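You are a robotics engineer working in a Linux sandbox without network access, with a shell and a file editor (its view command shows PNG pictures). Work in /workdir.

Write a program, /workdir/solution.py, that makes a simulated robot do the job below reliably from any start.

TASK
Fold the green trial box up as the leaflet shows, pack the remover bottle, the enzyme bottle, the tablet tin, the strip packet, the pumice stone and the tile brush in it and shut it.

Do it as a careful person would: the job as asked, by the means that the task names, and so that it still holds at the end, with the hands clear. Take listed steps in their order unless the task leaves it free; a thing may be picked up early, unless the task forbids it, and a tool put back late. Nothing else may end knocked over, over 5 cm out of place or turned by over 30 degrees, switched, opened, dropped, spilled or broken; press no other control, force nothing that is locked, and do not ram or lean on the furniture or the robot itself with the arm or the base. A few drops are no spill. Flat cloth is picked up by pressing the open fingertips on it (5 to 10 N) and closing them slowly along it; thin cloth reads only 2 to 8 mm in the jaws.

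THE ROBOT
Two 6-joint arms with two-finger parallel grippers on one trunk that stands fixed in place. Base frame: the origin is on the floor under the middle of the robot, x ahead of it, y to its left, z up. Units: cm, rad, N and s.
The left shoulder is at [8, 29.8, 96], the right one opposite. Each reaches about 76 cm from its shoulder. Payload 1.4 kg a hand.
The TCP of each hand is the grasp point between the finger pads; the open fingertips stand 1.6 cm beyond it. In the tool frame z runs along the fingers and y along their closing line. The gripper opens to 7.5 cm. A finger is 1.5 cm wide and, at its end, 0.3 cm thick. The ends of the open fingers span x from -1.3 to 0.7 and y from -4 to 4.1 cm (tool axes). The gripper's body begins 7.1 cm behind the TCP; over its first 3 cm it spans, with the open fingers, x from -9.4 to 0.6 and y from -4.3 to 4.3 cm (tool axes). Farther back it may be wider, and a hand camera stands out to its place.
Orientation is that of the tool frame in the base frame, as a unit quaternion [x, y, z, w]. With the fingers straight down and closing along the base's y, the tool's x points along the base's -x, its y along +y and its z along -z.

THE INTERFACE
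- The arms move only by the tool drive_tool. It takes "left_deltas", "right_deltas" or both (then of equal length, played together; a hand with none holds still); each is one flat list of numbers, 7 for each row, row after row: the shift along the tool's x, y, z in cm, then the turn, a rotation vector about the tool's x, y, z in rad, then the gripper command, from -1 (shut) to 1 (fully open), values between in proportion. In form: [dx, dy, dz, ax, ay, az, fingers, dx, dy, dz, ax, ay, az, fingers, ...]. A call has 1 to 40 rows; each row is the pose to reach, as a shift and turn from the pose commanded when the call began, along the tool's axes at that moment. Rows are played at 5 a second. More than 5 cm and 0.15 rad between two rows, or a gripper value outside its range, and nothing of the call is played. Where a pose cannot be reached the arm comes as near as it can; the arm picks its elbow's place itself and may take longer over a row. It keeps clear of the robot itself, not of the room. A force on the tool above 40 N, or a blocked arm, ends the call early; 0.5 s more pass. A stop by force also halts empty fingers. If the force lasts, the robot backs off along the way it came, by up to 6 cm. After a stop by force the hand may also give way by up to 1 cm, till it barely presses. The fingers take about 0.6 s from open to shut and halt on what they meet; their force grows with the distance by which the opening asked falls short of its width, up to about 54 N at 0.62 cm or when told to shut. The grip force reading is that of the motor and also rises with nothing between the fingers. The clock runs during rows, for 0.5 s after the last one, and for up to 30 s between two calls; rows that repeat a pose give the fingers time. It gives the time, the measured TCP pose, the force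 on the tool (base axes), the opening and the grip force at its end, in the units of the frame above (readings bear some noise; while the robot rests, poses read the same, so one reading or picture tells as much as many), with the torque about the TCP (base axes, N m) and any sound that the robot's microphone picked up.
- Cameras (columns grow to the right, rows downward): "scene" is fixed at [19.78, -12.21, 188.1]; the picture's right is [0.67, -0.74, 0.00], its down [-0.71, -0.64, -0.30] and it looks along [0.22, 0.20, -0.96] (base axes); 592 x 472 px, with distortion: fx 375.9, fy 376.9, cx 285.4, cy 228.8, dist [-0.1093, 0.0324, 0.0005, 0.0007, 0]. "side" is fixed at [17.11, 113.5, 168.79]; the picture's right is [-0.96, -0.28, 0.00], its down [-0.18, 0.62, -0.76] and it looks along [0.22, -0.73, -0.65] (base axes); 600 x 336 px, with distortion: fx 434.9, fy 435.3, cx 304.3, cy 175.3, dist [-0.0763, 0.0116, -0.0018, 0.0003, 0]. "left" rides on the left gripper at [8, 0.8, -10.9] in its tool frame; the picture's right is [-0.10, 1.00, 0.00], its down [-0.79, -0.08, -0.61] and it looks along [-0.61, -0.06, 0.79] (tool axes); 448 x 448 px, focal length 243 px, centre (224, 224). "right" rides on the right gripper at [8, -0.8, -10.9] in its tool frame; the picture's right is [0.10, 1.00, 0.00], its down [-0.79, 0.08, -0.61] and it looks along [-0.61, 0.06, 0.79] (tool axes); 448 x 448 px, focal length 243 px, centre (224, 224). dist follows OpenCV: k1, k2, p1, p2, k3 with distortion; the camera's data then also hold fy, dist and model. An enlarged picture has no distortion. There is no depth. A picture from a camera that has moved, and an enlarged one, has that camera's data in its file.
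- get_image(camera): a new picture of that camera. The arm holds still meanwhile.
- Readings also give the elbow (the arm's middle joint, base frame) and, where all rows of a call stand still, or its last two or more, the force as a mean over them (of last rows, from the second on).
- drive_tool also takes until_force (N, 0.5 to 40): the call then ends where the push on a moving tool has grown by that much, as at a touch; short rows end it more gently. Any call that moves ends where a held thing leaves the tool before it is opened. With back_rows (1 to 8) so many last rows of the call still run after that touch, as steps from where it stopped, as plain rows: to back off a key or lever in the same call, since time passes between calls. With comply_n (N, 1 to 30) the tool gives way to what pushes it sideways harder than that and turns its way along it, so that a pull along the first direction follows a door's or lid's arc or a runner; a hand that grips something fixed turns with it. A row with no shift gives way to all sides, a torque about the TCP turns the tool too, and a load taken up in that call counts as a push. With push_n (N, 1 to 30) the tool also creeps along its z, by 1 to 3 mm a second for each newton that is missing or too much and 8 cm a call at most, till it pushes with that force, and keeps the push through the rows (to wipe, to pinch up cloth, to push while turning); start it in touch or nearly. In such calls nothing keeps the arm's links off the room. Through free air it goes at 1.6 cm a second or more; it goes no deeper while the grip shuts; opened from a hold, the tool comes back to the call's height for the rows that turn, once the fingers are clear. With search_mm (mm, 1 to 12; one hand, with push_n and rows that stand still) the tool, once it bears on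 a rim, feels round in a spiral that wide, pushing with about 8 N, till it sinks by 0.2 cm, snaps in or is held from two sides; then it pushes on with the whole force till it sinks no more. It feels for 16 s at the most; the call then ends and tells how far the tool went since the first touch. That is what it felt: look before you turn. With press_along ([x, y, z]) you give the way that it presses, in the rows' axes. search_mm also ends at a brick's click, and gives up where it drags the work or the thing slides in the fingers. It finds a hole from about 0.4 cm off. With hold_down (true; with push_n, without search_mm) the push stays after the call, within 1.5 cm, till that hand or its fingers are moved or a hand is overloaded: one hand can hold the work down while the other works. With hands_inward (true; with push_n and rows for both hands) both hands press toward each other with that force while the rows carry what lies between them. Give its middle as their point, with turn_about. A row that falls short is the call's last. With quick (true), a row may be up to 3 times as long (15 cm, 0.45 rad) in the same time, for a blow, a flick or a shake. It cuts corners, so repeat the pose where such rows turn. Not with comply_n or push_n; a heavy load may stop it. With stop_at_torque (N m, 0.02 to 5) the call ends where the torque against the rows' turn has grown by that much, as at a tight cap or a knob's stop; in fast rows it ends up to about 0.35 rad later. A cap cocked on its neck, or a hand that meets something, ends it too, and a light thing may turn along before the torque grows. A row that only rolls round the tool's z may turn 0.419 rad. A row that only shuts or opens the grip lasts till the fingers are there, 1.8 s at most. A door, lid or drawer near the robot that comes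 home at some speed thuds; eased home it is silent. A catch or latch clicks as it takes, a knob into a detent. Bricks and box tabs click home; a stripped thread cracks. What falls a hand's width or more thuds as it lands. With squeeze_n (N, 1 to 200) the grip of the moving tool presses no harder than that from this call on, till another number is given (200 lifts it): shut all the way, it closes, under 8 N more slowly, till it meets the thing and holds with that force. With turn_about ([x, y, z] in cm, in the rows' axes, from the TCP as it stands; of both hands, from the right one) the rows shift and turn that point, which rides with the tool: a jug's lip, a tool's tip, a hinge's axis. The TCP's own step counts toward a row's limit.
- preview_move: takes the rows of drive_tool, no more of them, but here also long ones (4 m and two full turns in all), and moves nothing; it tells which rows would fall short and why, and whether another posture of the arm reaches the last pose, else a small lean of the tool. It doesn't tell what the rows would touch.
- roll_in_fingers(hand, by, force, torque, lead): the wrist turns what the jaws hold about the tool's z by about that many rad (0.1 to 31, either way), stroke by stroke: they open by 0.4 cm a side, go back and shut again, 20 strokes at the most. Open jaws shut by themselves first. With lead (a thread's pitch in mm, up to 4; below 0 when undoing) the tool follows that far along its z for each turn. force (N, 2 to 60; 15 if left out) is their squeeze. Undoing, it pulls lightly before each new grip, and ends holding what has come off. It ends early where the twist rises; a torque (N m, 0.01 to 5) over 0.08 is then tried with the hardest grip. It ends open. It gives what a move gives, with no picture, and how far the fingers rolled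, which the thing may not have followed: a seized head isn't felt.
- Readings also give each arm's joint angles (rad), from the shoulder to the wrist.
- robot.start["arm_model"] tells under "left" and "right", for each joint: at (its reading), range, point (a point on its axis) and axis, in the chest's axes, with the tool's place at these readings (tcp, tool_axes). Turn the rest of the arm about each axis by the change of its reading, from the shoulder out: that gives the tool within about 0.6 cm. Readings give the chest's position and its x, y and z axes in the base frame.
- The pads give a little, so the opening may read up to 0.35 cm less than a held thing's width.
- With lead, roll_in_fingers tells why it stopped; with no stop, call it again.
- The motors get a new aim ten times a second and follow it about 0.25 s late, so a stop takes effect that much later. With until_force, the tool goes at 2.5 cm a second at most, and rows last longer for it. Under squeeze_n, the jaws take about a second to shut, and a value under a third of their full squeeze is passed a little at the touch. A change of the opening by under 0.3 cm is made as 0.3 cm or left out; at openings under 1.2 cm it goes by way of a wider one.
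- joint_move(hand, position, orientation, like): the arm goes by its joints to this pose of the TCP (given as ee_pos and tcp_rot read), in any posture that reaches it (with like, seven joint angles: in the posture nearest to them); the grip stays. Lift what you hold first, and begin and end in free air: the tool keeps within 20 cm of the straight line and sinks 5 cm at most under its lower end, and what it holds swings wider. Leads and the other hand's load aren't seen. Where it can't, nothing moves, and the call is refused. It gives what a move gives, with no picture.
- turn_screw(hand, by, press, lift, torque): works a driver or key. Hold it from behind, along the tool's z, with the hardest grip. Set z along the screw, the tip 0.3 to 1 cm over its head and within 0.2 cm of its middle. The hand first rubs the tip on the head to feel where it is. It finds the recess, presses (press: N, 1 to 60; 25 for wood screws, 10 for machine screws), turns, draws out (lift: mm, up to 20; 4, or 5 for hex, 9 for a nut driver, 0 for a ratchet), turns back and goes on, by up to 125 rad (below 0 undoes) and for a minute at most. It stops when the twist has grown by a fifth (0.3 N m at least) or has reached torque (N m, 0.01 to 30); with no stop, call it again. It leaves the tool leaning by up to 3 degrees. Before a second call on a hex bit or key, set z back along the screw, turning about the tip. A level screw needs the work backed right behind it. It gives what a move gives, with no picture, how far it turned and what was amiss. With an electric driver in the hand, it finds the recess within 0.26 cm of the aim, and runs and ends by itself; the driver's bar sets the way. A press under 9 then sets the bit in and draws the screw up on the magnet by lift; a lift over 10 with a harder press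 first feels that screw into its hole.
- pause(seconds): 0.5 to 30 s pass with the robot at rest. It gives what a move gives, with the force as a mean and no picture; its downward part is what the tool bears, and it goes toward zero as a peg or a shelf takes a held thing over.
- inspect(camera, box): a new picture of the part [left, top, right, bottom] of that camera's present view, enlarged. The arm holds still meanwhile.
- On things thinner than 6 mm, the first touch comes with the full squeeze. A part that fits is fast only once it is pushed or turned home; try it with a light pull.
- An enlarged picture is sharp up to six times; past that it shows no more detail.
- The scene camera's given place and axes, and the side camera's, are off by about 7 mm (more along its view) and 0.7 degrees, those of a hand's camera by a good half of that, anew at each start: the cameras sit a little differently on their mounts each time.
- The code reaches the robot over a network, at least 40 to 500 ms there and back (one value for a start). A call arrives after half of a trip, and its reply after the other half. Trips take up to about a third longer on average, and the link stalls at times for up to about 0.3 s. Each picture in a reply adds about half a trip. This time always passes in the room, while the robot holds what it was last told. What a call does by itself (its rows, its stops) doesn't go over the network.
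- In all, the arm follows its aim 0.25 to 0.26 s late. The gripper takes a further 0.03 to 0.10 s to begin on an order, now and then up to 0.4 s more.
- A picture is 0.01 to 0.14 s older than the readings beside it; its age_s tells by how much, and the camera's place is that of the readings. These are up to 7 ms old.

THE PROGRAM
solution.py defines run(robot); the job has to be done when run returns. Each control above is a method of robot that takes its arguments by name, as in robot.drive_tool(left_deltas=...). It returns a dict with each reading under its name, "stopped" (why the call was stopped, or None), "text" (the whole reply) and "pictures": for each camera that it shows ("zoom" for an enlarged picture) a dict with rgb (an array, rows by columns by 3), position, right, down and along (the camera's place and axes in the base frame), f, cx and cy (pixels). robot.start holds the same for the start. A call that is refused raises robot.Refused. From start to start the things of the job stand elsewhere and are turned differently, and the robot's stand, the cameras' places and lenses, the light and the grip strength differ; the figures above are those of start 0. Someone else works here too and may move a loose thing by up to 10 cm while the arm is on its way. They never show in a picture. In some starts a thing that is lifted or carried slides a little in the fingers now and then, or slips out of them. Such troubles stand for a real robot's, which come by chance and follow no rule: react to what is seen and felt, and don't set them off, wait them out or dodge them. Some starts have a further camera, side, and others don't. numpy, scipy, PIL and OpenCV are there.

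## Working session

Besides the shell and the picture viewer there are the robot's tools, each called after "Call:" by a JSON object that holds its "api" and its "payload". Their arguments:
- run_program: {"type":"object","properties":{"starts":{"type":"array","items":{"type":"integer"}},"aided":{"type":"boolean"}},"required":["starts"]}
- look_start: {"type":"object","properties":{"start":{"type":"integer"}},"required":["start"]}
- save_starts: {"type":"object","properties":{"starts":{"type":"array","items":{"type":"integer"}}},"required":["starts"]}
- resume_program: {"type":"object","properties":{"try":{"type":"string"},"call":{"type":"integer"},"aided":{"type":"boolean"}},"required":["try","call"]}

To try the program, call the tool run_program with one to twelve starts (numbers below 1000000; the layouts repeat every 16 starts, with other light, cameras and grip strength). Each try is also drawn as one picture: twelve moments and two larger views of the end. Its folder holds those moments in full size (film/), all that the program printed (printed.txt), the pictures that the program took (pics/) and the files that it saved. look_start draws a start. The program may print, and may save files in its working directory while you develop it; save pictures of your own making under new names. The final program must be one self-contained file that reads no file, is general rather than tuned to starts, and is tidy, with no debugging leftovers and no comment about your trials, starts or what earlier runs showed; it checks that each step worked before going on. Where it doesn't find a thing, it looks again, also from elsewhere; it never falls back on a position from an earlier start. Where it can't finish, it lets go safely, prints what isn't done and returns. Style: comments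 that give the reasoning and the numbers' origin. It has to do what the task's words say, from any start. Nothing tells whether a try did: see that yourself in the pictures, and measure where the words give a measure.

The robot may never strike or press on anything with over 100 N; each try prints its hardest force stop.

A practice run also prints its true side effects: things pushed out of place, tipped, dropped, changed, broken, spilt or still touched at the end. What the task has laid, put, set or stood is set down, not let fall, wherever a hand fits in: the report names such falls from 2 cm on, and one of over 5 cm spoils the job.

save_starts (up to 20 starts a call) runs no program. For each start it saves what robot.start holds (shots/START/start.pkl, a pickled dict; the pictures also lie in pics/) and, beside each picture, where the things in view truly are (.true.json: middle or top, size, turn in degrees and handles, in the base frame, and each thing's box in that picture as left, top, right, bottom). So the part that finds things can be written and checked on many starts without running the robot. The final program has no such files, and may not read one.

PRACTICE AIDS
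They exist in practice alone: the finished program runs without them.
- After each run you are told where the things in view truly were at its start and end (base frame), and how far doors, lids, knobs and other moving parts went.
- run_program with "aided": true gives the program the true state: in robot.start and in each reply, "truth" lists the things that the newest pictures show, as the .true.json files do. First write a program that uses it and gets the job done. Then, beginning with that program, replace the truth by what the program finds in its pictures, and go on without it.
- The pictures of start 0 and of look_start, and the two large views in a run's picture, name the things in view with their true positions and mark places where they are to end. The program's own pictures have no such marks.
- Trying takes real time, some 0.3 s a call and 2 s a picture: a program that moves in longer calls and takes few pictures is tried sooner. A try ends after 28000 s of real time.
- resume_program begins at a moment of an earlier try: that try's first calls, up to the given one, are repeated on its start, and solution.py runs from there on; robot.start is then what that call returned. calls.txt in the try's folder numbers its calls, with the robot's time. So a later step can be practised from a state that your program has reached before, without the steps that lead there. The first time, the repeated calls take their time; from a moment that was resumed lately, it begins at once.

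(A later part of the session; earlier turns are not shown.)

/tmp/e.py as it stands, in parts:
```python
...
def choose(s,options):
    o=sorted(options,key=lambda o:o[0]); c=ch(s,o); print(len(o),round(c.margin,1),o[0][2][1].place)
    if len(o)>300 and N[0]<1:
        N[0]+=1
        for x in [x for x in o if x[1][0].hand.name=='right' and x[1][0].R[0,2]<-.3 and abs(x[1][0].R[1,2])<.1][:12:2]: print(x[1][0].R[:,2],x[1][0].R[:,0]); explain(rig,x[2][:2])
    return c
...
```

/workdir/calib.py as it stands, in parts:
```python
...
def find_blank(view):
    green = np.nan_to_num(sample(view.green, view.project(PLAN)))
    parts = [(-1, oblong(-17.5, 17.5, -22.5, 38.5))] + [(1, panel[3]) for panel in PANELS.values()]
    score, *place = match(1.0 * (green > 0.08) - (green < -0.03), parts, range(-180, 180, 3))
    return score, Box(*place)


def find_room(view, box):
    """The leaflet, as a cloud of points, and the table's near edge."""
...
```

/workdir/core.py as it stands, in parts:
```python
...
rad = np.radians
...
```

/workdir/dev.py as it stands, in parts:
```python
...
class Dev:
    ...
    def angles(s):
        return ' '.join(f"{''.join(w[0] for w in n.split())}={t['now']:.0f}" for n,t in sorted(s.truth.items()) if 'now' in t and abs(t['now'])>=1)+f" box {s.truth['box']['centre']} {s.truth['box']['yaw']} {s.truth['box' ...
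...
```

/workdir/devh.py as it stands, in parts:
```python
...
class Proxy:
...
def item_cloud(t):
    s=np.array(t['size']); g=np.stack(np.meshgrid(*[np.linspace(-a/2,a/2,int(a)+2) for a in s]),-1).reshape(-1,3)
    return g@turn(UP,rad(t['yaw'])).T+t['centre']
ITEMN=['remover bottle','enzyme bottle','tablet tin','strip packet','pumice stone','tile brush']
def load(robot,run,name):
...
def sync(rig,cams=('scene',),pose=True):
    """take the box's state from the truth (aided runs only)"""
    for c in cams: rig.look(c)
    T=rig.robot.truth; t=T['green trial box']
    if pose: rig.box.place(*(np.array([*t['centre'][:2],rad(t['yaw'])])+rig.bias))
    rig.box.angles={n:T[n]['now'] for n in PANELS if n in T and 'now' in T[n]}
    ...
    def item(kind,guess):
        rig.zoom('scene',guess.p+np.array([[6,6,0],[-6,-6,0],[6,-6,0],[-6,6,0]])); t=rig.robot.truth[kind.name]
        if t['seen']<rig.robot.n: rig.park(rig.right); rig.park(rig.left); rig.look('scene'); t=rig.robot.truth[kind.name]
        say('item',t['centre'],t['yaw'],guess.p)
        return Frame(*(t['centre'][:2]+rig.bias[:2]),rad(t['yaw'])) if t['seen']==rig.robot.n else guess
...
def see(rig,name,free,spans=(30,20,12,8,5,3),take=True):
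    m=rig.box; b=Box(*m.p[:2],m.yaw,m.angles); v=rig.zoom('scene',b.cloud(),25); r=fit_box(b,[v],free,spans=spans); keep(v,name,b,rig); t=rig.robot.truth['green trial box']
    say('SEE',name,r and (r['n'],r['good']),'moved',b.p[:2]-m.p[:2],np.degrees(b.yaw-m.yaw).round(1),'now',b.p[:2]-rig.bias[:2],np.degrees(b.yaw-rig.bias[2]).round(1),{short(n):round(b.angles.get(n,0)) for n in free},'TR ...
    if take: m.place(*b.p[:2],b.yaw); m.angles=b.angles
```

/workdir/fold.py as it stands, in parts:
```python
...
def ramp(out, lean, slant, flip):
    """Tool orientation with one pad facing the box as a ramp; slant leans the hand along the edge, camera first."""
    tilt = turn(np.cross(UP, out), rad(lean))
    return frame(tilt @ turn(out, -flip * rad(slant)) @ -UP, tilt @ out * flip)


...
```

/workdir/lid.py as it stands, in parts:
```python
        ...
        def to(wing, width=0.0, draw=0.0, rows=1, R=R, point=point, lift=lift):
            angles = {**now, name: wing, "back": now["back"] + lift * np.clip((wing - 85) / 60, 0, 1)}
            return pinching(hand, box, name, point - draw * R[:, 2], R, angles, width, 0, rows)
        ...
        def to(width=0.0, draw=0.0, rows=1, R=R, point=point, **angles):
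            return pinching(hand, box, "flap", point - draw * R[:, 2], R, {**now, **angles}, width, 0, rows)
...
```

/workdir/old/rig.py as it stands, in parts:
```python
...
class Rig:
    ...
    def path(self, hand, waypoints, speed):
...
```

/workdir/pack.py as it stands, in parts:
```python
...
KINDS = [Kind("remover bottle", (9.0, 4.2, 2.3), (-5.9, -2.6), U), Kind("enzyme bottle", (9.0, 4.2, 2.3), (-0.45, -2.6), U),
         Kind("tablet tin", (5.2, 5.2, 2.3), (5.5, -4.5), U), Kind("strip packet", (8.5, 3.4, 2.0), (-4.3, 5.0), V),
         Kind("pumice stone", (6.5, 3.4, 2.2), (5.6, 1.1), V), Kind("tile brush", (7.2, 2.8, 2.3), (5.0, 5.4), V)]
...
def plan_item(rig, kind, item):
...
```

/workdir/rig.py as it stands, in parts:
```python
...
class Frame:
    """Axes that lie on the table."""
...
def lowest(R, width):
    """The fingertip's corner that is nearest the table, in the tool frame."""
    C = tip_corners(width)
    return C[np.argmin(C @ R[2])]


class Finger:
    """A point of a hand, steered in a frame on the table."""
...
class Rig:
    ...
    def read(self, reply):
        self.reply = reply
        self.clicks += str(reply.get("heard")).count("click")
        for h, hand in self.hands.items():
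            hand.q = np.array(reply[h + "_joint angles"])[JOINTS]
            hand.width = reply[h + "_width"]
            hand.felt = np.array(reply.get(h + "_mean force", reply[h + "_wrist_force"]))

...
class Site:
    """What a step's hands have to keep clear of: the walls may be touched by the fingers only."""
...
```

```bash
cd /workdir && cat lid.py pack.py devh.py dry.py solution.py show.sh
```

```text
from fold import *

WALL_GRIP = np.array([0, -8.8, 2.2])


def front_grips(hand, box):
    """Ways to take the box by its double front wall: (cost, finger, place)."""
    for u, slant, flip in product((0, -4, 4), (0, 15, 30, -15), (1, -1)):
        finger = Finger(hand, box, ramp(-V, 0, slant, flip), 0.0, (0, 0, TIP))
        finger.spot = WALL_GRIP + u * U
        yield abs(u) / 8 + abs(slant) / 40, finger, finger.spot


def moved(finger, box, force=(0, 0, 0), rows=1):
    """The waypoint that puts the box there, for a finger that grips its front wall."""
    turned, shift = panel_poses(box.angles)["base"]
    return Finger(finger.hand, box, turned @ finger.R, 0.0, finger.point).to(turned @ finger.spot + shift - CARD / 2 * UP, force, rows)


def take_wall(rig, finger, place):
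    rig.go(finger.to(place + 7 * UP, width=4.5))
    rig.move(finger.to(place, width=4.5), finger.to(place, rows=5), rest=4, squeeze_n=35)
    log("  wall", finger.hand.name, finger.where() - place, finger.hand.width)
    rig.holder, finger.spot = finger, place
    follow_grip(rig)


def follow_grip(rig):
    """The box goes where the hand that grips its wall goes."""
    finger = rig.holder
    p, R = finger.hand.now()
    along, (turned, shift) = R @ finger.R.T @ U, panel_poses(rig.box.angles)["base"]
    yaw = np.arctan2(along[1], along[0])
    rig.box.place(*(p + R @ finger.point - turn(UP, yaw) @ (turned @ finger.spot + shift))[:2], yaw)


def leave_wall(rig):
    finger, rig.holder = rig.holder, None
    rig.move(finger.to(finger.spot, rows=3), finger.to(finger.spot, width=3.5, rows=3), finger.to(finger.spot + 7 * UP, width=3.5), squeeze_n=200)


def shift_box(rig, target, press=10):
    finger = rig.holder
    rig.move(moved(finger, rig.box, UP, 3), moved(finger, target, UP), moved(finger, target, -press * UP, 4), speed=6)
    rig.box.angles["base"] = target.angles.get("base", 0)
    follow_grip(rig)


def tip_tray(rig):
    """Tip the tray up about the back crease while the lid stays on the table."""
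    box = rig.box

    def tipped(finger, place, angle):
        hinge = np.array([place[0], 9.15, 0.1])
        return finger.to(hinge, -min(angle, 60) / 10 * UP, 1, turn(U, -rad(angle)) @ finger.R, point=finger.point + finger.R.T @ (hinge - place))

    def options():
        for hand, top in product(rig.hands.values(), (85, 78, 70, 60)):
            for cost, finger, place in front_grips(hand, box):
                yield cost + (85 - top) / 6, (finger, place, top), [finger.to(place + 7 * UP), *(tipped(finger, place, a) for a in (0, top / 2, top))]
    choice = Site(rig.obstacles.values()).choose(options())
    finger, place, top = choice.result
    log("PLAN tip", finger.hand.name, place, top, choice.margin)
    take_wall(rig, finger, place)
    log("  taken", LOOK[0]("tip"))
    rig.move(*(tipped(finger, place, a) for a in np.linspace(0, top, 26)), rest=15)
    log("  tipped", finger.hand.felt, LOOK[0]("tip"))
    rig.move(*(tipped(finger, place, a) for a in np.linspace(top, 0, 20)), finger.to(place))
    follow_grip(rig)
    box.angles["back"] = 0.36 * top
    log("  flat", LOOK[0]("tip"))


def pinching(hand, box, name, point, R, angles, width=0.0, tension=0.0, rows=1):
    """The waypoint of a fingertip at a point of the flat blank, once it is folded to these angles."""
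    poses = panel_poses(angles)
    turned, shift = poses[name]
    return Finger(hand, box, turned @ R, width, (0, 0, TIP)).to(turned @ np.array(point, float) + shift, tension * poses["lid"][0] @ V, rows)


def wing_ways(hand, box, s):
    name, now = SIDES[s] + " wing", box.angles
    for splay, lift in product((0, 15), (0, 15)):
        along = -V * np.cos(rad(splay)) - s * U * np.sin(rad(splay))
        R, point = frame(along, np.cross(along, -s * U)), np.array([13.0 * s, 27.9, 0])

        def to(wing, width=0.0, draw=0.0, rows=1, R=R, point=point, lift=lift):
            angles = {**now, name: wing, "back": now["back"] + lift * np.clip((wing - 85) / 60, 0, 1)}
            return pinching(hand, box, name, point - draw * R[:, 2], R, angles, width, 0, rows)
        yield splay / 30 + lift / 40, to, [to(now.get(name, 0), 4.5, 5), to(now.get(name, 0)), to(75), to(148), to(85, 2, 5)]


def fold_wing(rig, s):
    box, hand, name = rig.box, rig.left, SIDES[s] + " wing"
    choice = Site(rig.obstacles.values(), other=rig.right.body_now()).choose(wing_ways(hand, box, s))
    log("PLAN wing", s, choice.margin)
    to, start = choice.result, box.angles.get(name, 0)
    rig.go(to(start, 4.5, 5))
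    rig.move(to(start, 4.5), to(start, rows=4), rest=3)
    log("  pinched", hand.width, hand.felt, LOOK[0]("wing"))
    rig.move(*(to(a) for a in np.linspace(start, 148, 16)), rest=15)
    log("  rolled", hand.width, hand.felt, LOOK[0]("wing"))
    rig.move(*(to(a) for a in np.linspace(140, 85, 7)), to(85, 2.2, rows=3), to(85, 2.2, 6))
    box.angles[name] = 85
    log("  left", LOOK[0]("wing"))


def flap_ways(hand, box):
    now = box.angles
    for u, slant, flip, low in product((0, -4, 4), (0, 20, 40), (1, -1), (45, 32)):
        R, point = frame(-V * np.cos(rad(slant)) + U * np.sin(rad(slant)), UP * flip), np.array([u, 33.6, 0])

        def to(width=0.0, draw=0.0, rows=1, R=R, point=point, **angles):
            return pinching(hand, box, "flap", point - draw * R[:, 2], R, {**now, **angles}, width, 0, rows)
        yield slant / 80 + (50 - low) / 30 + abs(u) / 10, (to, low), [to(4.5, 6), to(), to(flap=60, back=(now["back"] + low) / 2), to(flap=125, back=low), to(3, 6, flap=72)]


def fold_flap(rig):
    box, hand = rig.box, rig.left
    choice = Site(rig.obstacles.values(), other=rig.right.body_now()).choose(flap_ways(hand, box))
    log("PLAN flap", choice.margin, choice.result and choice.result[1])
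    to, low = choice.result
    rig.go(to(4.5, 6))
    rig.move(to(4.5), to(rows=4), rest=3)
    log("  pinched", hand.width, hand.felt, LOOK[0]("flap"))
    rig.move(*(to(flap=a, back=b) for a, b in zip(np.linspace(0, 125, 20), np.linspace(box.angles["back"], low, 20))), rest=15)
    log("  bent", hand.width, hand.felt, LOOK[0]("flap"))
    rig.move(*(to(flap=a, back=b) for a, b in zip(np.linspace(118, 72, 7), np.linspace(low, box.angles["back"], 7))), to(3, rows=3, flap=72), to(3, 6, flap=72))
    box.angles["flap"] = 72
    log("  left", LOOK[0]("flap"))


def hold_wall(rig, poses):
    """The right hand takes the front wall in a way that serves for all these poses of the box."""
    def options():
        for cost, finger, place in front_grips(rig.right, rig.box):
            yield cost, (finger, place), [finger.to(place + 7 * UP), *(moved(finger, b, -10 * UP) for b in (rig.box, *poses))]
    take_wall(rig, *Site(rig.obstacles.values()).choose(options()).result)


def shut_lid(rig):
    box, left, right = rig.box, rig.left, rig.right
    course = [(box.angles["back"], 0, 60, 29.5), (45, 5, 58, 29), (60, 15, 55, 28), (72, 28, 50, 26), (81, 42, 45, 24), (86, 54, 40, 23), (88, 63, 35, 23)]

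    def spot(name, v, z, **angles):
        turned, shift = panel_poses(angles)[name]
        return turned @ [0, v, z] + shift

    def pushers():
        for slant, flip in product((0, 15, 30), (1, -1)):
            def to(back, lid, lean, v, off=0.0, draw=0.0, slant=slant, flip=flip):
                return Finger(left, box, ramp(V, lean, slant, flip), 0.0, (-0.1, 0, TIP)).to(spot("lid", v + draw, -0.4 - off, back=back, lid=lid), rows=4)
            yield slant / 30, to, [to(*course[0], 2.5, 6), to(*course[0], 2.5), *(to(*c) for c in course)]
    site = Site(rig.obstacles.values())
    choice = site.choose(pushers())
    push = choice.result
    front = Finger(right, box, frame((0, np.sin(rad(48)), -np.cos(rad(48))), U), 6.0, (-0.1, 0, TIP))
    back = Finger(left, box, box.R.T @ push(*course[-1]).R, 0.0, (-0.1, 0, TIP))
    log("PLAN shut", choice.margin, site.rate(0, 1, [front.to((0, -8.2, 6.3)), front.to((0, -10, 11))]).margin, site.rate(0, 1, [back.to((0, 9.6, 3.8))]).margin, front.R[:, 0], back.R[:, 0])
    rest = np.array([0, -8.0, 6.1])
    rig.go(front.to(rest + 4 * UP))
    rig.move(front.to(rest + 0.5 * UP), front.to(rest, -10 * UP, 5))
    rig.holder, front.spot = front, rest
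    log("  front", front.where() - rest, right.felt)
    rig.go(push(*course[0], 2.5, 6))
    rig.move(push(*course[0], 2.5), *(push(*c) for c in course[:4]))
    log("  half", LOOK[0]("shut"))
    rig.move(*(push(*c) for c in course[4:]))
    log("  down", left.felt, LOOK[0]("shut"))

    def flap(lid, angle, off=0.0, force=0.0, rows=3):
        return front.to(spot("flap", 34.6, -0.3 - off, back=88, lid=lid, flap=angle), force * V, rows)
    rig.holder = None
    rig.move(front.to(rest, rows=3), front.to(rest - 4.5 * V + 0.7 * UP), flap(63, 72, 2), flap(66, 82, 0, 0.5))
    log("  touch", right.felt, LOOK[0]("shut", "right"))
    box.angles.update(back=88, lid=66, flap=82)
    stop = np.array([0, 9.7, 3.8])
    rig.move(push(*course[-1], 2), back.to((0, 11.5, 8)), back.to(stop + 2 * V), back.to(stop, rows=3))
    log("  backed", back.where(), LOOK[0]("shut", "right"))
    rig.move(flap(68, 96, 0, 2), flap(70, 110, 0, 3), back.to(stop, -2 * V, 6))
    log("  folded", right.felt, LOOK[0]("shut", "right"))
    rig.move(flap(75, 110, 0, 3), flap(81, 108, 0, 3, 5))
    log("  entered", front.where(), right.felt, LOOK[0]("shut", "right"))
    top = np.array([0, -6.5, 6.1])
    rig.move(front.to((0, -10, 7.5), rows=3), front.to((0, -9.5, 11)), front.to(top + 4.5 * UP))
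    log("  free", LOOK[0]("shut", "right"))
    rig.move(front.to(top, -4 * UP, 10), front.to(top, -8 * UP, 3), rest=5)
    log("  pressed", front.where(), right.felt, LOOK[0]("shut", "right"))
    rig.holder = None
    rig.move(front.to(top, rows=2), front.to(top + 6 * UP), back.to(stop, rows=2), back.to(stop + 3 * V + 2 * UP))
    box.angles.update(back=90, lid=90, flap=90)
from lid import *

Kind = namedtuple("Kind", "name size spot across")
KINDS = [Kind("remover bottle", (9.0, 4.2, 2.3), (-5.9, -2.6), U), Kind("enzyme bottle", (9.0, 4.2, 2.3), (-0.45, -2.6), U),
         Kind("tablet tin", (5.2, 5.2, 2.3), (5.5, -4.5), U), Kind("strip packet", (8.5, 3.4, 2.0), (-4.3, 5.0), V),
         Kind("pumice stone", (6.5, 3.4, 2.2), (5.6, 1.1), V), Kind("tile brush", (7.2, 2.8, 2.3), (5.0, 5.4), V)]
GRIP_HEIGHT = 0.7


def block(size):
    return np.stack(np.meshgrid(*(np.linspace(-a / 2, a / 2, int(a) + 2) for a in size)), -1).reshape(-1, 3) + size[2] / 2 * UP


def plan_item(rig, kind, item):
    box, width = rig.box, kind.size[1]
    yaws = np.radians(range(0, 180, 20)) if kind.size[0] == width else [0]

    def options():
        for hand, yaw, slant, flip, way in product(rig.hands.values(), yaws, (0, 15, -15, 30, 45), (1, -1), (1, -1)):
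            source = Frame(*item.p[:2], item.yaw + yaw)
            target = Frame(*box.at(*kind.spot, 0)[:2], box.yaw + np.arctan2(-way * kind.across[0], way * kind.across[1]))
            R = ramp(V, 0, slant, flip)
            point = lowest(R, 0) * [1, 0, 1] if slant else (-0.1, 0, TIP)
            take, put = Finger(hand, source, R, min(width + 2.6, 7.5), point), Finger(hand, target, R, width + 0.6, point)
            yield abs(slant) / 20, (take, put), [take.to(GRIP_HEIGHT * UP), take.to(7 * UP), put.to((GRIP_HEIGHT + CARD) * UP), put.to(8.5 * UP)]
    return Site([cloud for name, cloud in rig.obstacles.items() if name != kind.name], [raised(box)]).choose(options())


def shove(rig, kind, item):
    """Slide a thing that can't be taken where it lies to a better place, with the shut fingertips."""
    others = [cloud for name, cloud in rig.obstacles.items() if name != kind.name]
    free, points = Cloud(*others, rig.box.cloud()), block(kind.size) @ item.R.T
    ways = [(length, turn(UP, rad(a)) @ U) for length in (5, 9) for a in range(0, 360, 30)]
    for length, way in sorted(ways, key=lambda w: w[0] + abs(np.linalg.norm(item.p + w[0] * w[1] - [12, np.sign(item.p[1]) * 28, TABLE]) - 32)):
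        there = Frame(*(item.p + length * way)[:2], item.yaw)
        if there.p[0] < rig.edge + 4 or min(free.gap(item.p + t * way + points, 0) for t in (length / 2, length)) < 1.5 or plan_item(rig, kind, there).margin < 0.5:
            continue
        side = np.abs(points @ cross(UP, way)) < 1.2
        start = item.p - TABLE * UP + ((points[side] @ way).min() - 1.2) * way + 0.8 * UP

        def options():
            for hand, azimuth, tilt, spin in product([rig.left if item.p[1] > 0 else rig.right], range(0, 360, 30), (10, 25, 37, 48), range(-180, 180, 30)):
                finger = Finger(hand, Frame(), leaning(azimuth, tilt, spin))
                path = [finger.to(start + 5 * UP), finger.to(start), finger.to(start + (length + 1) * way), finger.to(start + length * way + 5 * UP)]
                yield tilt / 20, path, path
        choice = Site(others + [rig.box.cloud()], [rig.obstacles[kind.name]]).choose(options())
        if choice.margin > -0.3:
            log("PLAN shove", length, way, choice.margin, choice.result[0].R[:, 2])
            rig.go(choice.result[0])
            rig.move(*choice.result[1:], speed=6)
            rig.obstacles[kind.name] = points + there.p
            return there
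    raise Trouble(f"the {kind.name} is out of reach")


def pack_item(rig, kind, item):
    choice = plan_item(rig, kind, item)
    if choice.margin < 0:
        item = LOOK[2](kind, shove(rig, kind, item))
        choice = plan_item(rig, kind, item)
    take, put = choice.result
    hand, low = take.hand, GRIP_HEIGHT * UP
    log("PLAN", kind.name, hand.name, round(choice.margin, 1), take.R[:, 2])
    rig.go(take.to(7 * UP))
    rig.move(take.to(low), take.to(low, width=0, rows=4), rest=5, squeeze_n=25)
    log("  took", hand.width, take.where())
    del rig.obstacles[kind.name]
    hand.load = (block(kind.size) - low) @ take.R + take.point
    rig.move(take.to(8 * UP, width=0))
    rig.go(put.to(8.5 * UP, width=0))
    rig.move(put.to(low + 1.5 * UP, width=0), put.to(low + CARD * UP, -2 * UP, 4, width=0), rest=3)
    log("  set", hand.width, put.where(), hand.felt)
    hand.load = None
    rig.move(put.to(low + CARD * UP, rows=3), put.to(low + CARD * UP, rows=2), put.to(8.5 * UP), squeeze_n=200)
"""development harness: logging, truth, checkpoints"""
import numpy as np, pickle, sys, cv2, time, traceback
import core
np.set_printoptions(precision=2,suppress=True,linewidth=220)
FILE=open('log.txt','w')
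def say(*a): print(*a,file=FILE,flush=True)
core.LOG[0]=say
from calib import *
SH={'left side':'near','right side':'far','left back ear':'near back ear','right back ear':'far back ear','left front ear':'near front ear','right front ear':'far front ear',
    'front wall':'front','wall top':'top','inner wall':'inner','back wall':'back','lid':'lid','lid flap':'flap','left lid wing':'near wing','right lid wing':'far wing'}
def short(n): return n.replace('near ','n').replace('far ','f').replace('back ear','BE').replace('front ear','FE')
TIMES={}
class Proxy:
    def __init__(s,robot,n=0,truth=None):
        s.r=robot; s.n=n; s.start=robot.start; s.Refused=robot.Refused; s.truth=truth or {}; s.note(robot.start)
    def note(s,r):
        for t in r.get('truth',[]) or []:
            n=t['name'].replace('green trial box ',''); s.truth[SH.get(n,n)]=dict(t,seen=s.n)
    def __getattr__(s,name):
        def f(**k):
            s.n+=1; t=time.time(); r=getattr(s.r,name)(**k); s.note(r)
            c=TIMES.setdefault(name,[0,0,0]); c[0]+=1; c[1]+=time.time()-t; now=r.get('t',TIMES.get('t',0)); c[2]+=now-TIMES.get('t',now); TIMES['t']=now
            x=[f'{a}:{b}' for a,b in r.items() if not any(w in a for w in('left_','right_','chest','joints allow','pictures','text','truth','taken','times','stop','out of reach')) and a!='t' and b is not None]
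            x+=[l for l in r.get('text','').split('\n') if any(w in l for w in('click','sound','heard','thud','microph'))]
            if x: say('   #',s.n,x)
            return r
        return f
    def state(s):
        b=s.truth.get('green trial box')
        if not b: return ''
        return f"[{s.n}] "+' '.join(f"{short(n)}={t['now']:.0f}"+('' if t['seen']>=s.n-2 else '?') for n,t in sorted(s.truth.items()) if 'now' in t and abs(t['now'])>=2)+f" box {b['centre']} {b['yaw']} t{b['tilt']}"
KEYS='error q sent way goal opening force width lag_middle lag_half'.split()
def save(name,rig,**extra):
    P=rig.robot; b=rig.box
    pickle.dump(dict(n=P.n,truth=P.truth,box=(*b.p[:2],b.yaw),angles=b.angles,hands={h:{k:getattr(H,k) for k in KEYS} for h,H in rig.hands.items()},
        fixed={c:(v.p,v.R) for c,v in rig.fixed.items()},start=rig.start_no,extra=extra,holder=rig.holder and (rig.holder.hand.name,rig.holder.R,rig.holder.point,rig.holder.spot),obstacles=rig.obstacles,edge=getattr(rig,'edge',17),bias=getattr(rig,'bias',None)),open(f'st_{name}.pkl','wb')); say('CHECKPOINT',name,P.n)
def leaflet(x,y,yaw=0.017):
    a,b=np.meshgrid(np.arange(-22.5,23,1.),np.arange(0,31.5,1.))
    return np.stack([b.ravel()*np.sin(rad(32)),a.ravel(),b.ravel()*np.cos(rad(32))],1)@turn(UP,yaw).T+[x,y,TABLE]
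def item_cloud(t):
    s=np.array(t['size']); g=np.stack(np.meshgrid(*[np.linspace(-a/2,a/2,int(a)+2) for a in s]),-1).reshape(-1,3)
    return g@turn(UP,rad(t['yaw'])).T+t['centre']
ITEMN=['remover bottle','enzyme bottle','tablet tin','strip packet','pumice stone','tile brush']
def load(robot,run,name):
    st=pickle.load(open(f'/workdir/runs/{run}/st_{name}.pkl','rb'))
    class S: start=pickle.load(open(f'/workdir/shots/{st["start"]}/start.pkl','rb'))
    rig=Rig(S); rig.start_no=st['start']; rig.robot=Proxy(robot,st['n'],st['truth']) if robot else None; rig.box=Box(*st['box'],st['angles']); rig.extra=st['extra']; rig.edge=st.get('edge',17)
    for h,H in rig.hands.items():
        d=st['hands'][h]
        if 'grip' in d: d['opening']=(d.pop('grip')+1)*3.75
        d['force']=np.r_[d['force'],np.zeros(6-len(d['force']))]; H.__dict__.update(d); H.set_error(d['error'])
    for c,(p,R) in st['fixed'].items(): rig.fixed[c].p,rig.fixed[c].R=p,R
    rig.obstacles=st.get('obstacles') or {'leaflet':leaflet(54.5,3.6),**{n:item_cloud(st['truth'][n]) for n in ITEMN}}
    if st.get('holder'): rig.holder=Finger(rig.hands[st['holder'][0]],rig.box,st['holder'][1]); rig.holder.spot=rig.holder.where()*[1,1,0]
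    if st.get('holder') and len(st['holder'])>2: rig.holder.point,rig.holder.spot=st['holder'][2:]
    t=st['truth']['green trial box']
    rig.bias=st.get('bias')
    if rig.bias is None: rig.bias=np.array(st['box'])-[*t['centre'][:2],rad(t['yaw'])]
    return rig
def sync(rig,cams=('scene',),pose=True):
    """take the box's state from the truth (aided runs only)"""
    for c in cams: rig.look(c)
    T=rig.robot.truth; t=T['green trial box']
    if pose: rig.box.place(*(np.array([*t['centre'][:2],rad(t['yaw'])])+rig.bias))
    rig.box.angles={n:T[n]['now'] for n in PANELS if n in T and 'now' in T[n]}
def keep(view,name,box=None,rig=None):
    im=view.rgb[:,:,::-1].copy(); im=np.clip(im*(110/np.median(im)),0,255).astype(np.uint8)
    pickle.dump((view,box,rig.robot.truth if rig else None,{h:(H.q,H.width) for h,H in rig.hands.items()} if rig else None),open(name+'.pkl','wb'))
    if box is not None:
        for x in outline(view,*box.seen_from(view),panel_poses(box.angles))[2]: cv2.circle(im,tuple(np.round(x).astype(int)),1,(0,0,255),-1)
    cv2.imwrite(name+'.png',im)
def shot(rig,name,c=(0,0,3),half=16,cams=('side',),box=None):
    for cam in cams:
        if cam in HANDS: v=rig.look(cam)
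        else: v=rig.zoom(cam,rig.box.at(*c)+half*np.array([[1,0,0],[-1,0,0],[0,1,0],[0,-1,0],[0,0,.5]]),0)
        keep(v,f'{name}_{cam}',box,rig)
    say(name,rig.robot.state())
def hush(): core.LOG[0]=lambda *a: say(*a) if a and a[0]=='STOP' else None
def guard(f):
    def run(robot):
        t=time.time(); say('began',time.strftime('%H:%M:%S'))
        try: f(robot)
        except Exception: say("EXC",[f"{f.name}:{f.lineno}" for f in traceback.extract_tb(sys.exc_info()[2])][1:],repr(sys.exc_info()[1]))
        say('took %.0f s'%(time.time()-t),'calls,real,robot:',{k:np.round(v).tolist() for k,v in TIMES.items()})
    return run
def explain(rig,ways,walls=(),others=()):
    for w in ways:
        q=w.joints()
        if q is None: print('  no ik'); continue
        H=w.hand; c,a,r,sl=b=H.body(q,w.width,w.force)
        print('  q',q,'plate %.1f %.1f'%(plate_gap(c,r),plate_gap(a,r)),'slack %.1f'%sl,'table %.1f'%((c[8:,2]-r[8:]).min()-TABLE),
          ' '.join('%s %.1f'%(k[:4],Cloud(o).gap(c,r)) for k,o in rig.obstacles.items() if Cloud(o).gap(c,r)<3),'walls %.1f'%Cloud(*walls).gap(c[8:],r[8:]),'other %.1f'%min([mutual_gap(b,o) for o in others]+[99]))
def off(H):
    (p,R),(p2,R2)=H.chain(H.q)[:2],H.chain(H.sent)[:2]
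    return f"off {np.linalg.norm(p2-p):.1f} rot {np.linalg.norm(rotvec(R.T@R2)):.2f} dq {H.sent-H.q} F {H.felt.round(1)}"
def ang(rig,*names,cam='right'):
    rig.look(cam); T=rig.robot.truth
    return [T[n]['now'] if n in T and T[n]['seen']==rig.robot.n else None for n in names]
def which(robot):
    import glob
    for s in range(16):
        S=pickle.load(open(f'/workdir/shots/{s}/start.pkl','rb'))
        if np.allclose(S['left_joint angles'],robot.start['left_joint angles'],atol=.01): return s
def begin(robot):
    rig=Rig(Proxy(robot)); rig.start_no=which(robot); return rig
def hooks(rig,pics=(),skip='zz'):
    import fold
    def look(name,cam=None):
        cam=cam or (rig.holder.hand.other.name if rig.holder else 'scene')
        v=rig.look(cam); T=rig.robot.truth; n=rig.robot.n
        if name in pics:
            if name=='shut' and 'side' in rig.fixed: keep(rig.zoom('side',rig.box.at(0,0,7)+16*np.array([[1,0,0],[-1,0,0],[0,1,0],[0,-1,0],[0,0,.6]]),0),f'{name}{n}_side')
            keep(v,f'{name}{n}_{cam}')
        tab=''
        if name=='roll' and all(k in T and T[k]['seen']==n for k in('front','top','inner')):
            a=np.cumsum(np.radians([T[k]['now'] for k in('front','top','inner')])); tab=f" tab {[-9.15,.125]+np.array([-np.cos(a),np.sin(a)])@[5.33,.69,5.42]}"
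        return ' '.join(f"{short(k)}={t['now']:.0f}" for k,t in sorted(T.items()) if 'now' in t and t['seen']>=n and skip not in k and abs(t['now'])>1)+tab
    def angle(name):
        T=rig.robot.truth
        for cam in ('scene','left','right'):
            if name in T and T[name]['seen']==rig.robot.n: break
            rig.look(cam)
        return T[name]['now']
    def item(kind,guess):
        rig.zoom('scene',guess.p+np.array([[6,6,0],[-6,-6,0],[6,-6,0],[-6,6,0]])); t=rig.robot.truth[kind.name]
        if t['seen']<rig.robot.n: rig.park(rig.right); rig.park(rig.left); rig.look('scene'); t=rig.robot.truth[kind.name]
        say('item',t['centre'],t['yaw'],guess.p)
        return Frame(*(t['centre'][:2]+rig.bias[:2]),rad(t['yaw'])) if t['seen']==rig.robot.n else guess
    fold.LOOK[:]=look,angle,item
def truths(rig,*names):
    """true angles of these parts, from small zooms on them"""
    T=rig.robot.truth; n0=rig.robot.n; out={}
    for n in names:
        for cam in rig.fixed:
            if n in T and T[n]['seen']>n0: break
            c=rig.box.cloud([n]).mean(0); rig.zoom(cam,c+np.array([[2,2,0],[-2,-2,0],[2,-2,0],[-2,2,0]]),4)
        out[short(n)]=T[n]['now'] if n in T and T[n]['seen']>n0 else None
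    return out
def see(rig,name,free,spans=(30,20,12,8,5,3),take=True):
    m=rig.box; b=Box(*m.p[:2],m.yaw,m.angles); v=rig.zoom('scene',b.cloud(),25); r=fit_box(b,[v],free,spans=spans); keep(v,name,b,rig); t=rig.robot.truth['green trial box']
    say('SEE',name,r and (r['n'],r['good']),'moved',b.p[:2]-m.p[:2],np.degrees(b.yaw-m.yaw).round(1),'now',b.p[:2]-rig.bias[:2],np.degrees(b.yaw-rig.bias[2]).round(1),{short(n):round(b.angles.get(n,0)) for n in free},'TRUE',t['centre'],t['yaw'],t['tilt'],truths(rig,*[n for n in free if n!='base']))
    if take: m.place(*b.p[:2],b.yaw); m.angles=b.angles
"""dry run of solution.py against a robot that is always where it is told to be"""
import os,sys,pickle,time; os.makedirs('/tmp/dry',exist_ok=True); os.chdir('/tmp/dry'); sys.path.insert(0,'/workdir')
import devh, rig, solution
S=pickle.load(open(f'/workdir/shots/{sys.argv[1] if len(sys.argv)>1 else 10}/start.pkl','rb'))
class Fake:
    start=S; Refused=Exception
    def reply(s,**k): return {**{a:b for a,b in S.items() if a not in('arm_model','pictures')},'pictures':{}}
    drive_tool=pause=joint_move=reply
    def get_image(s,camera,**k): return {'pictures':{camera:S['pictures'][camera]}}
    inspect=get_image
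rig.Rig.read=lambda s,r: setattr(s,'reply',r)
play=rig.Rig.play
def p(s,*a,**k):
    play(s,*a,**k)
    for h in s.hands.values():
        h.q=h.goal+h.way*h.backlash; h.width=h.opening; b=h.body_now(); g=rig.mutual_gap(b,h.other.body_now())
        if b.slack<0 or g<1: devh.say('DRY tight',h.name,round(b.slack,1),round(g,1))
rig.Rig.play=p
import calib; calib.add_shot.__code__=(lambda hand,view,box:True).__code__; calib.calibrate.__code__=(lambda hand:0.0).__code__
devh.see.__code__=(lambda rig,name,free,spans=0,take=0:None).__code__
devh.sync.__code__=(lambda rig,cams=0,pose=0:None).__code__
t=time.time(); solution.run(Fake()); print(''.join(l for l in open('log.txt') if len(sys.argv)>2 or l.startswith(('EXC','DRY','PLAN')))[:3000],'dry %.0f s'%(time.time()-t))
import sys; sys.path.insert(0,'/workdir')
from devh import *
from pack import *
@guard
def run(robot):
    rig=load(robot,'057_start10','wings'); hooks(rig,('shut',),'ear')
    core.LOG[0]=lambda *a: say(*a) if not a[0].startswith('   ') else None
    rig.box.angles.update(back=27,lid=-2)
    F=Box(40,2,rad(5))
    shift_box(rig,F); see(rig,'flat',('back',)); fold_flap(rig); rig.park(rig.left); shift_box(rig,Box(41,-1,rad(10))); leave_wall(rig); rig.park(rig.right)
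    see(rig,'flap',('back','flap')); save('flap',rig)
    for k in KINDS:
        t=rig.robot.truth[k.name]; pack_item(rig,k,Frame(*(t['centre'][:2]+rig.bias[:2]),rad(t['yaw'])))
        if k.name=='tablet tin': rig.park(rig.right)
    rig.park(rig.left); see(rig,'packed',('back','flap')); save('packed',rig)
    for n in ITEMN: t=rig.robot.truth[n]; say(n,rig.box.local(t['centre']+np.r_[rig.bias[:2],0]),round(t['yaw']-np.degrees(rig.box.yaw)),t['tilt'])
    shut_lid(rig); rig.park(rig.left); rig.park(rig.right); see(rig,'shut',('back','lid','flap')); shot(rig,'end')
#!/bin/bash
# show.sh cols scale : log + montage of the pictures saved by the last run
cd /workdir; R=$(ls -d runs/* | tail -1); echo $R; cut -c1-260 $R/log.txt; rm -f v/a.png
F=$(ls -tr $R/*.png | grep -v film.png); [ -n "$F" ] && python3 mont.py v/a.png ${1:-4} ${2:-0.6} $F; true
```

```bash
cd /workdir && cut -c1-300 runs/058_start10/log.txt; ls runs/058_start10; tail -5 runs/058_start10/calls.txt | cut -c1-300; cat start0/pics/000_scene.json | head -40
```

```text
began 11:18:45
SEE flat (186, 112) moved [1.55 0.44] 1.3 now [40.29  2.15] 7.8 {'back': 28} TRUE [39.5, 1.9, 74.1] 6.0 0 {'back': 26.5}
PLAN flap 3.8002993675924954 32
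  pinched 0.19 [ 0.22  1.01 -0.21] far=89 front=90 inner=95 lid=-1 top=86
  bent 0.21 [-0.36  0.32 -0.11] fwing=84 flap=124 front=90 inner=94 lid=2 top=86
  left far=89 flap=69 front=90 inner=94 lid=-1 top=86
SEE flap (235, 152) moved [1.46 0.29] 0.8 now [41.47 -1.33] 10.8 {'back': 32, 'flap': 94} TRUE [40.7, -1.5, 74.1] 9.0 0 {'back': None, 'flap': 69.4}
CHECKPOINT flap 258
PLAN shove 5 [0.87 0.5  0.  ] 0.020155085901362224 [-0.74  0.   -0.67]
STOP None ["right hand out of reach, approached as far as the arm can: row 25 (row 25: the arm would meet the robot's body; short by 0.5 cm and 0.035 rad)"] [('left', array([-1. , -1.5, -1.4]), np.float64(49.3), np.float64(4.1)), ('right', array([-0.1, -0.2,  0.5]), np.float64(49.3), np.float64(0.2)
EXC ['run:13', 'pack_item:59', 'shove:49', 'go:345', 'travel:336', 'swing:284', 'play:222', 'send:247'] Trouble('a pose was out of reach')
took 124 s calls,real,robot: {'drive_tool': [10.0, 113.0, 43.0], 't': 703.0, 'inspect': [5.0, 7.0, 0.0], 'get_image': [3.0, 4.0, 0.0]}
calls.txt
film
film.png
flap.pkl
flap.png
flat.pkl
flat.png
log.txt
pics
printed.txt
solution.py
st_flap.pkl
255 696.1 s drive_tool
256 696.1 s inspect
257 696.3 s inspect
258 696.4 s inspect
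259 702.7 s drive_tool
{"position": [19.78, -12.21, 188.1], "right": [0.6698, -0.7425, 0.0], "down": [-0.7093, -0.6399, -0.2958], "along": [0.2196, 0.1981, -0.9553], "f": 375.9, "cx": 285.4, "cy": 228.8, "fy": 376.9, "dist": [-0.1093, 0.0324, 0.0005, 0.0007, 0], "model": "radial", "age_s": 0.099}
```

View /workdir/runs/058_start10/film.png

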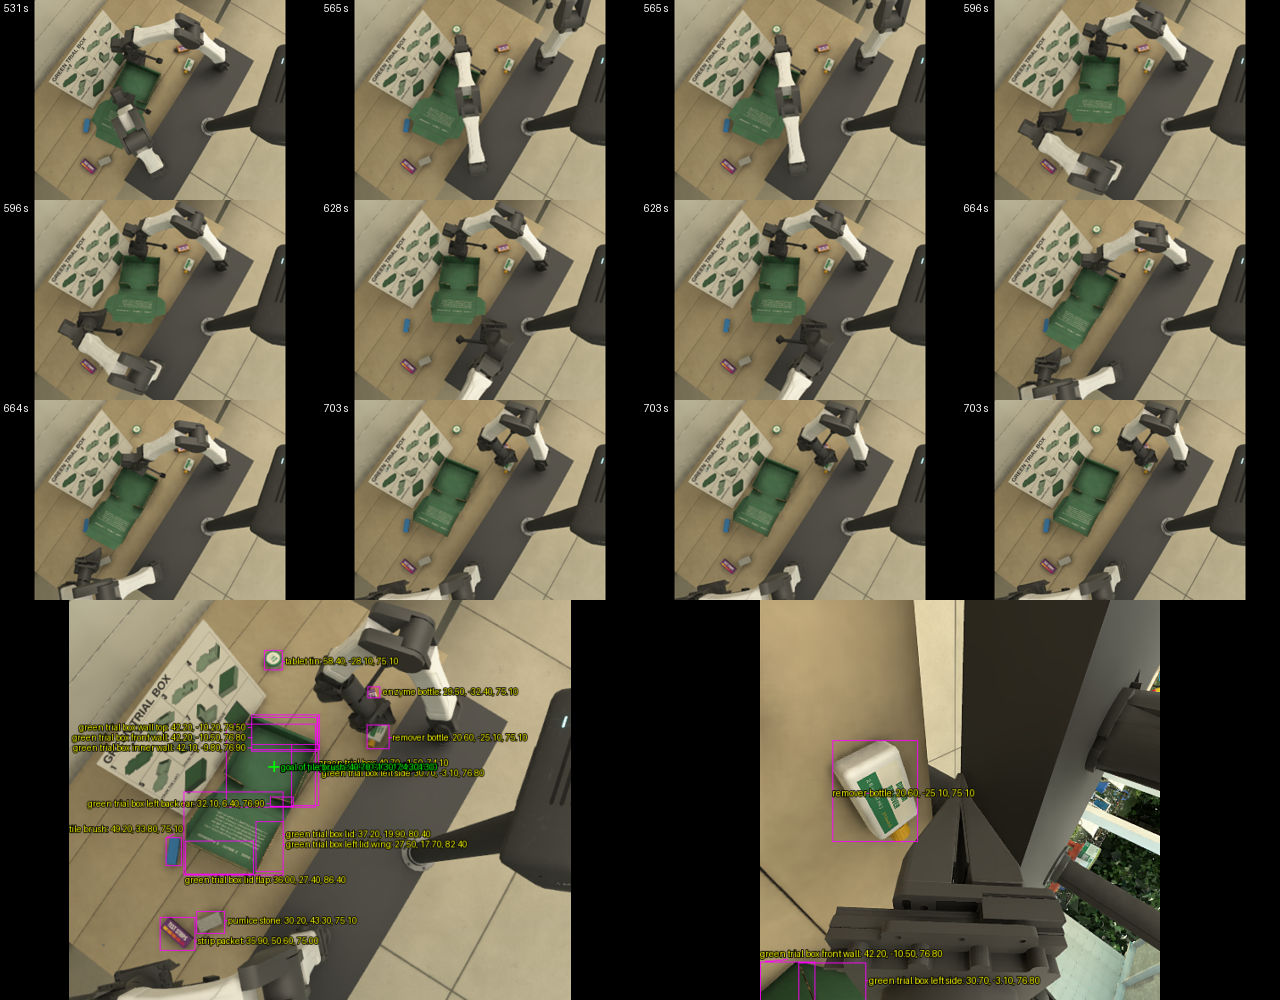

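```bash
cd /workdir && python3 - <<'E'
import re
s=open('pack.py').read()
s=s.replace("if choice.margin > -0.3:","if choice.margin > 0.7:").replace("if choice.margin < 0:","if choice.margin < 0.3:").replace("plan_item(rig, kind, there).margin < 0.5","plan_item(rig, kind, there).margin < 0.8")
open('pack.py','w').write(s)
s=open('solution.py').read()
s=s.replace("see(rig,'flat',('back',));","see(rig,'flat',('back',),take=False); sync(rig); rig.box.angles.update(back=27,lid=-2,flap=0,base=0); rig.box.angles.update({'far wing':84,'near wing':84});")
s=s.replace("see(rig,'flap',('back','flap')); save","see(rig,'flap',('back','flap'),take=False); a=rig.box.angles; sync(rig); rig.box.angles=a; a['flap']=69; save")
s=s.replace("see(rig,'packed',('back','flap')); save","see(rig,'packed',('back','flap'),take=False); sync(rig); rig.box.angles=a; save")
open('solution.py','w').write(s)
E
cat solution.py; python3 dry.py 10
```

```text
import sys; sys.path.insert(0,'/workdir')
from devh import *
from pack import *
@guard
def run(robot):
    rig=load(robot,'057_start10','wings'); hooks(rig,('shut',),'ear')
    core.LOG[0]=lambda *a: say(*a) if not a[0].startswith('   ') else None
    rig.box.angles.update(back=27,lid=-2)
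    F=Box(40,2,rad(5))
    shift_box(rig,F); see(rig,'flat',('back',),take=False); sync(rig); rig.box.angles.update(back=27,lid=-2,flap=0,base=0); rig.box.angles.update({'far wing':84,'near wing':84}); fold_flap(rig); rig.park(rig.left); shift_box(rig,Box(41,-1,rad(10))); leave_wall(rig); rig.park(rig.right)
    see(rig,'flap',('back','flap'),take=False); a=rig.box.angles; sync(rig); rig.box.angles=a; a['flap']=69; save('flap',rig)
    for k in KINDS:
        t=rig.robot.truth[k.name]; pack_item(rig,k,Frame(*(t['centre'][:2]+rig.bias[:2]),rad(t['yaw'])))
        if k.name=='tablet tin': rig.park(rig.right)
    rig.park(rig.left); see(rig,'packed',('back','flap'),take=False); sync(rig); rig.box.angles=a; save('packed',rig)
    for n in ITEMN: t=rig.robot.truth[n]; say(n,rig.box.local(t['centre']+np.r_[rig.bias[:2],0]),round(t['yaw']-np.degrees(rig.box.yaw)),t['tilt'])
    shut_lid(rig); rig.park(rig.left); rig.park(rig.right); see(rig,'shut',('back','lid','flap')); shot(rig,'end')
PLAN flap 4.239631720985297 32
EXC ['run:13', 'pack_item:59', 'shove:53'] Trouble('the remover bottle is out of reach')
 dry 2 s
```

```bash
cd /workdir && cat tr.py && cat > /tmp/it.py <<'E'
import sys,os; sys.path.insert(0,'/workdir'); os.chdir('/tmp/dry')
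from devh import *
from pack import *
import json
def truth(s):
    T={}
    import glob
    for f in glob.glob(f'/workdir/shots/{s}/pics/*.true.json'):
        d=json.load(open(f))
        for t in (d if isinstance(d,list) else d['things']): T[t['name']]=t
    return T
for s in range(16):
    class S: start=pickle.load(open(f'/workdir/shots/{s}/start.pkl','rb'))
    rig=Rig(S); T=truth(s)
    v=rig.fixed['scene']; sc,box=find_blank(v); f,leaf,edge=find_room(v,box)
    out=[]
    for k in KINDS:
        if k.name not in T: out.append('?'); continue
        t=T[k.name]; item=Frame(*t['centre'][:2],rad(t['yaw'])); w=k.size[1]
        site=Site([leaf]+[item_cloud(T[n]) for n in ITEMN if n!=k.name and n in T])
        res=[]
        for leans in ((0,),(10,-10),(20,-20)):
            def options():
                for hand,yaw,slant,flip,lean,off in product(rig.hands.values(),np.radians(range(0,180,20)) if k.size[0]==w else [0],(0,15,30,42,-15),(1,-1),leans,(0,1.5,-1.5)):
                    src=Frame(*item.p[:2],item.yaw+yaw); R=ramp(V,lean,slant,flip); point=lowest(R,0)*[1,0,1]
                    take=Finger(hand,src,R,min(w+2.0,7.5),point); h=0.5+np.sin(rad(abs(lean)))*(w+2)/2
                    yield abs(slant)/200+abs(off)/20,(hand.name,slant,lean,off),[take.to((off,0,h)),take.to((off,0,h+4))]
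            c=site.choose(options()); res.append(round(float(c.margin),1))
            if c.margin>1.2: break
        if len(res)>1: print(s,k.name,t['centre'],t['yaw'],res,c.result)
E
python3 /tmp/it.py
```

```text
import json,glob
def truth(s):
    T={}
    for f in sorted(glob.glob(f'shots/{s}/pics/*.true.json')):
        for t in json.load(open(f))['things']:
            T.setdefault(t['name'],t)
    return T
if __name__=='__main__':
  for s in range(16):
    T=truth(s)
    print(s, end=' ')
    for n in ['green trial box','remover bottle','enzyme bottle','tablet tin','strip packet','pumice stone','tile brush']:
        t=T.get(n)
        print(n[:5], t and (t['centre'][:2], t['yaw']), end=' ')
    print(T['green trial box']['size'], T['green trial box']['centre'][2])
  names=set()
  for s in range(16):
    for n,t in truth(s).items(): names.add((n,tuple(t.get('size',()))))
  for n in sorted(names): print(n)
0 tablet tin [70.9, -14.8, 75.1] -27.0 [0.3, 1.4] ('right', 42, -10, -1.5)
1 tile brush [59.6, 17.5, 75.1] 80.0 [-99.0, 3.1] ('left', 0, 10, 0)
6 remover bottle [23.9, -31.9, 75.1] -79.0 [0.8, 1.5] ('right', 0, 10, 0)
8 strip packet [67.3, 24.8, 75.0] -2.0 [-0.5, 1.3] ('left', 42, 10, -1.5)
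9 pumice stone [73.4, 25.4, 75.1] 34.0 [-99.0, -99.0, 3.1] ('left', 42, 20, 0)
10 remover bottle [20.6, -25.1, 75.1] 98.0 [-99.0, -1.1, 0.2] ('right', 30, -20, -1.5)
15 tile brush [70.8, 20.6, 75.1] 60.0 [-99.0, -99.0, -0.4] ('left', 42, 20, -1.5)
```

```bash
cd /workdir && sed -i 's/product(\[rig.left if item.p\[1\] > 0 else rig.right\], range/product(rig.hands.values(), range/' pack.py && python3 dry.py 10
```

```text
PLAN flap 4.239631720985297 32
EXC ['run:13', 'pack_item:59', 'shove:53'] Trouble('the remover bottle is out of reach')
 dry 2 s
```

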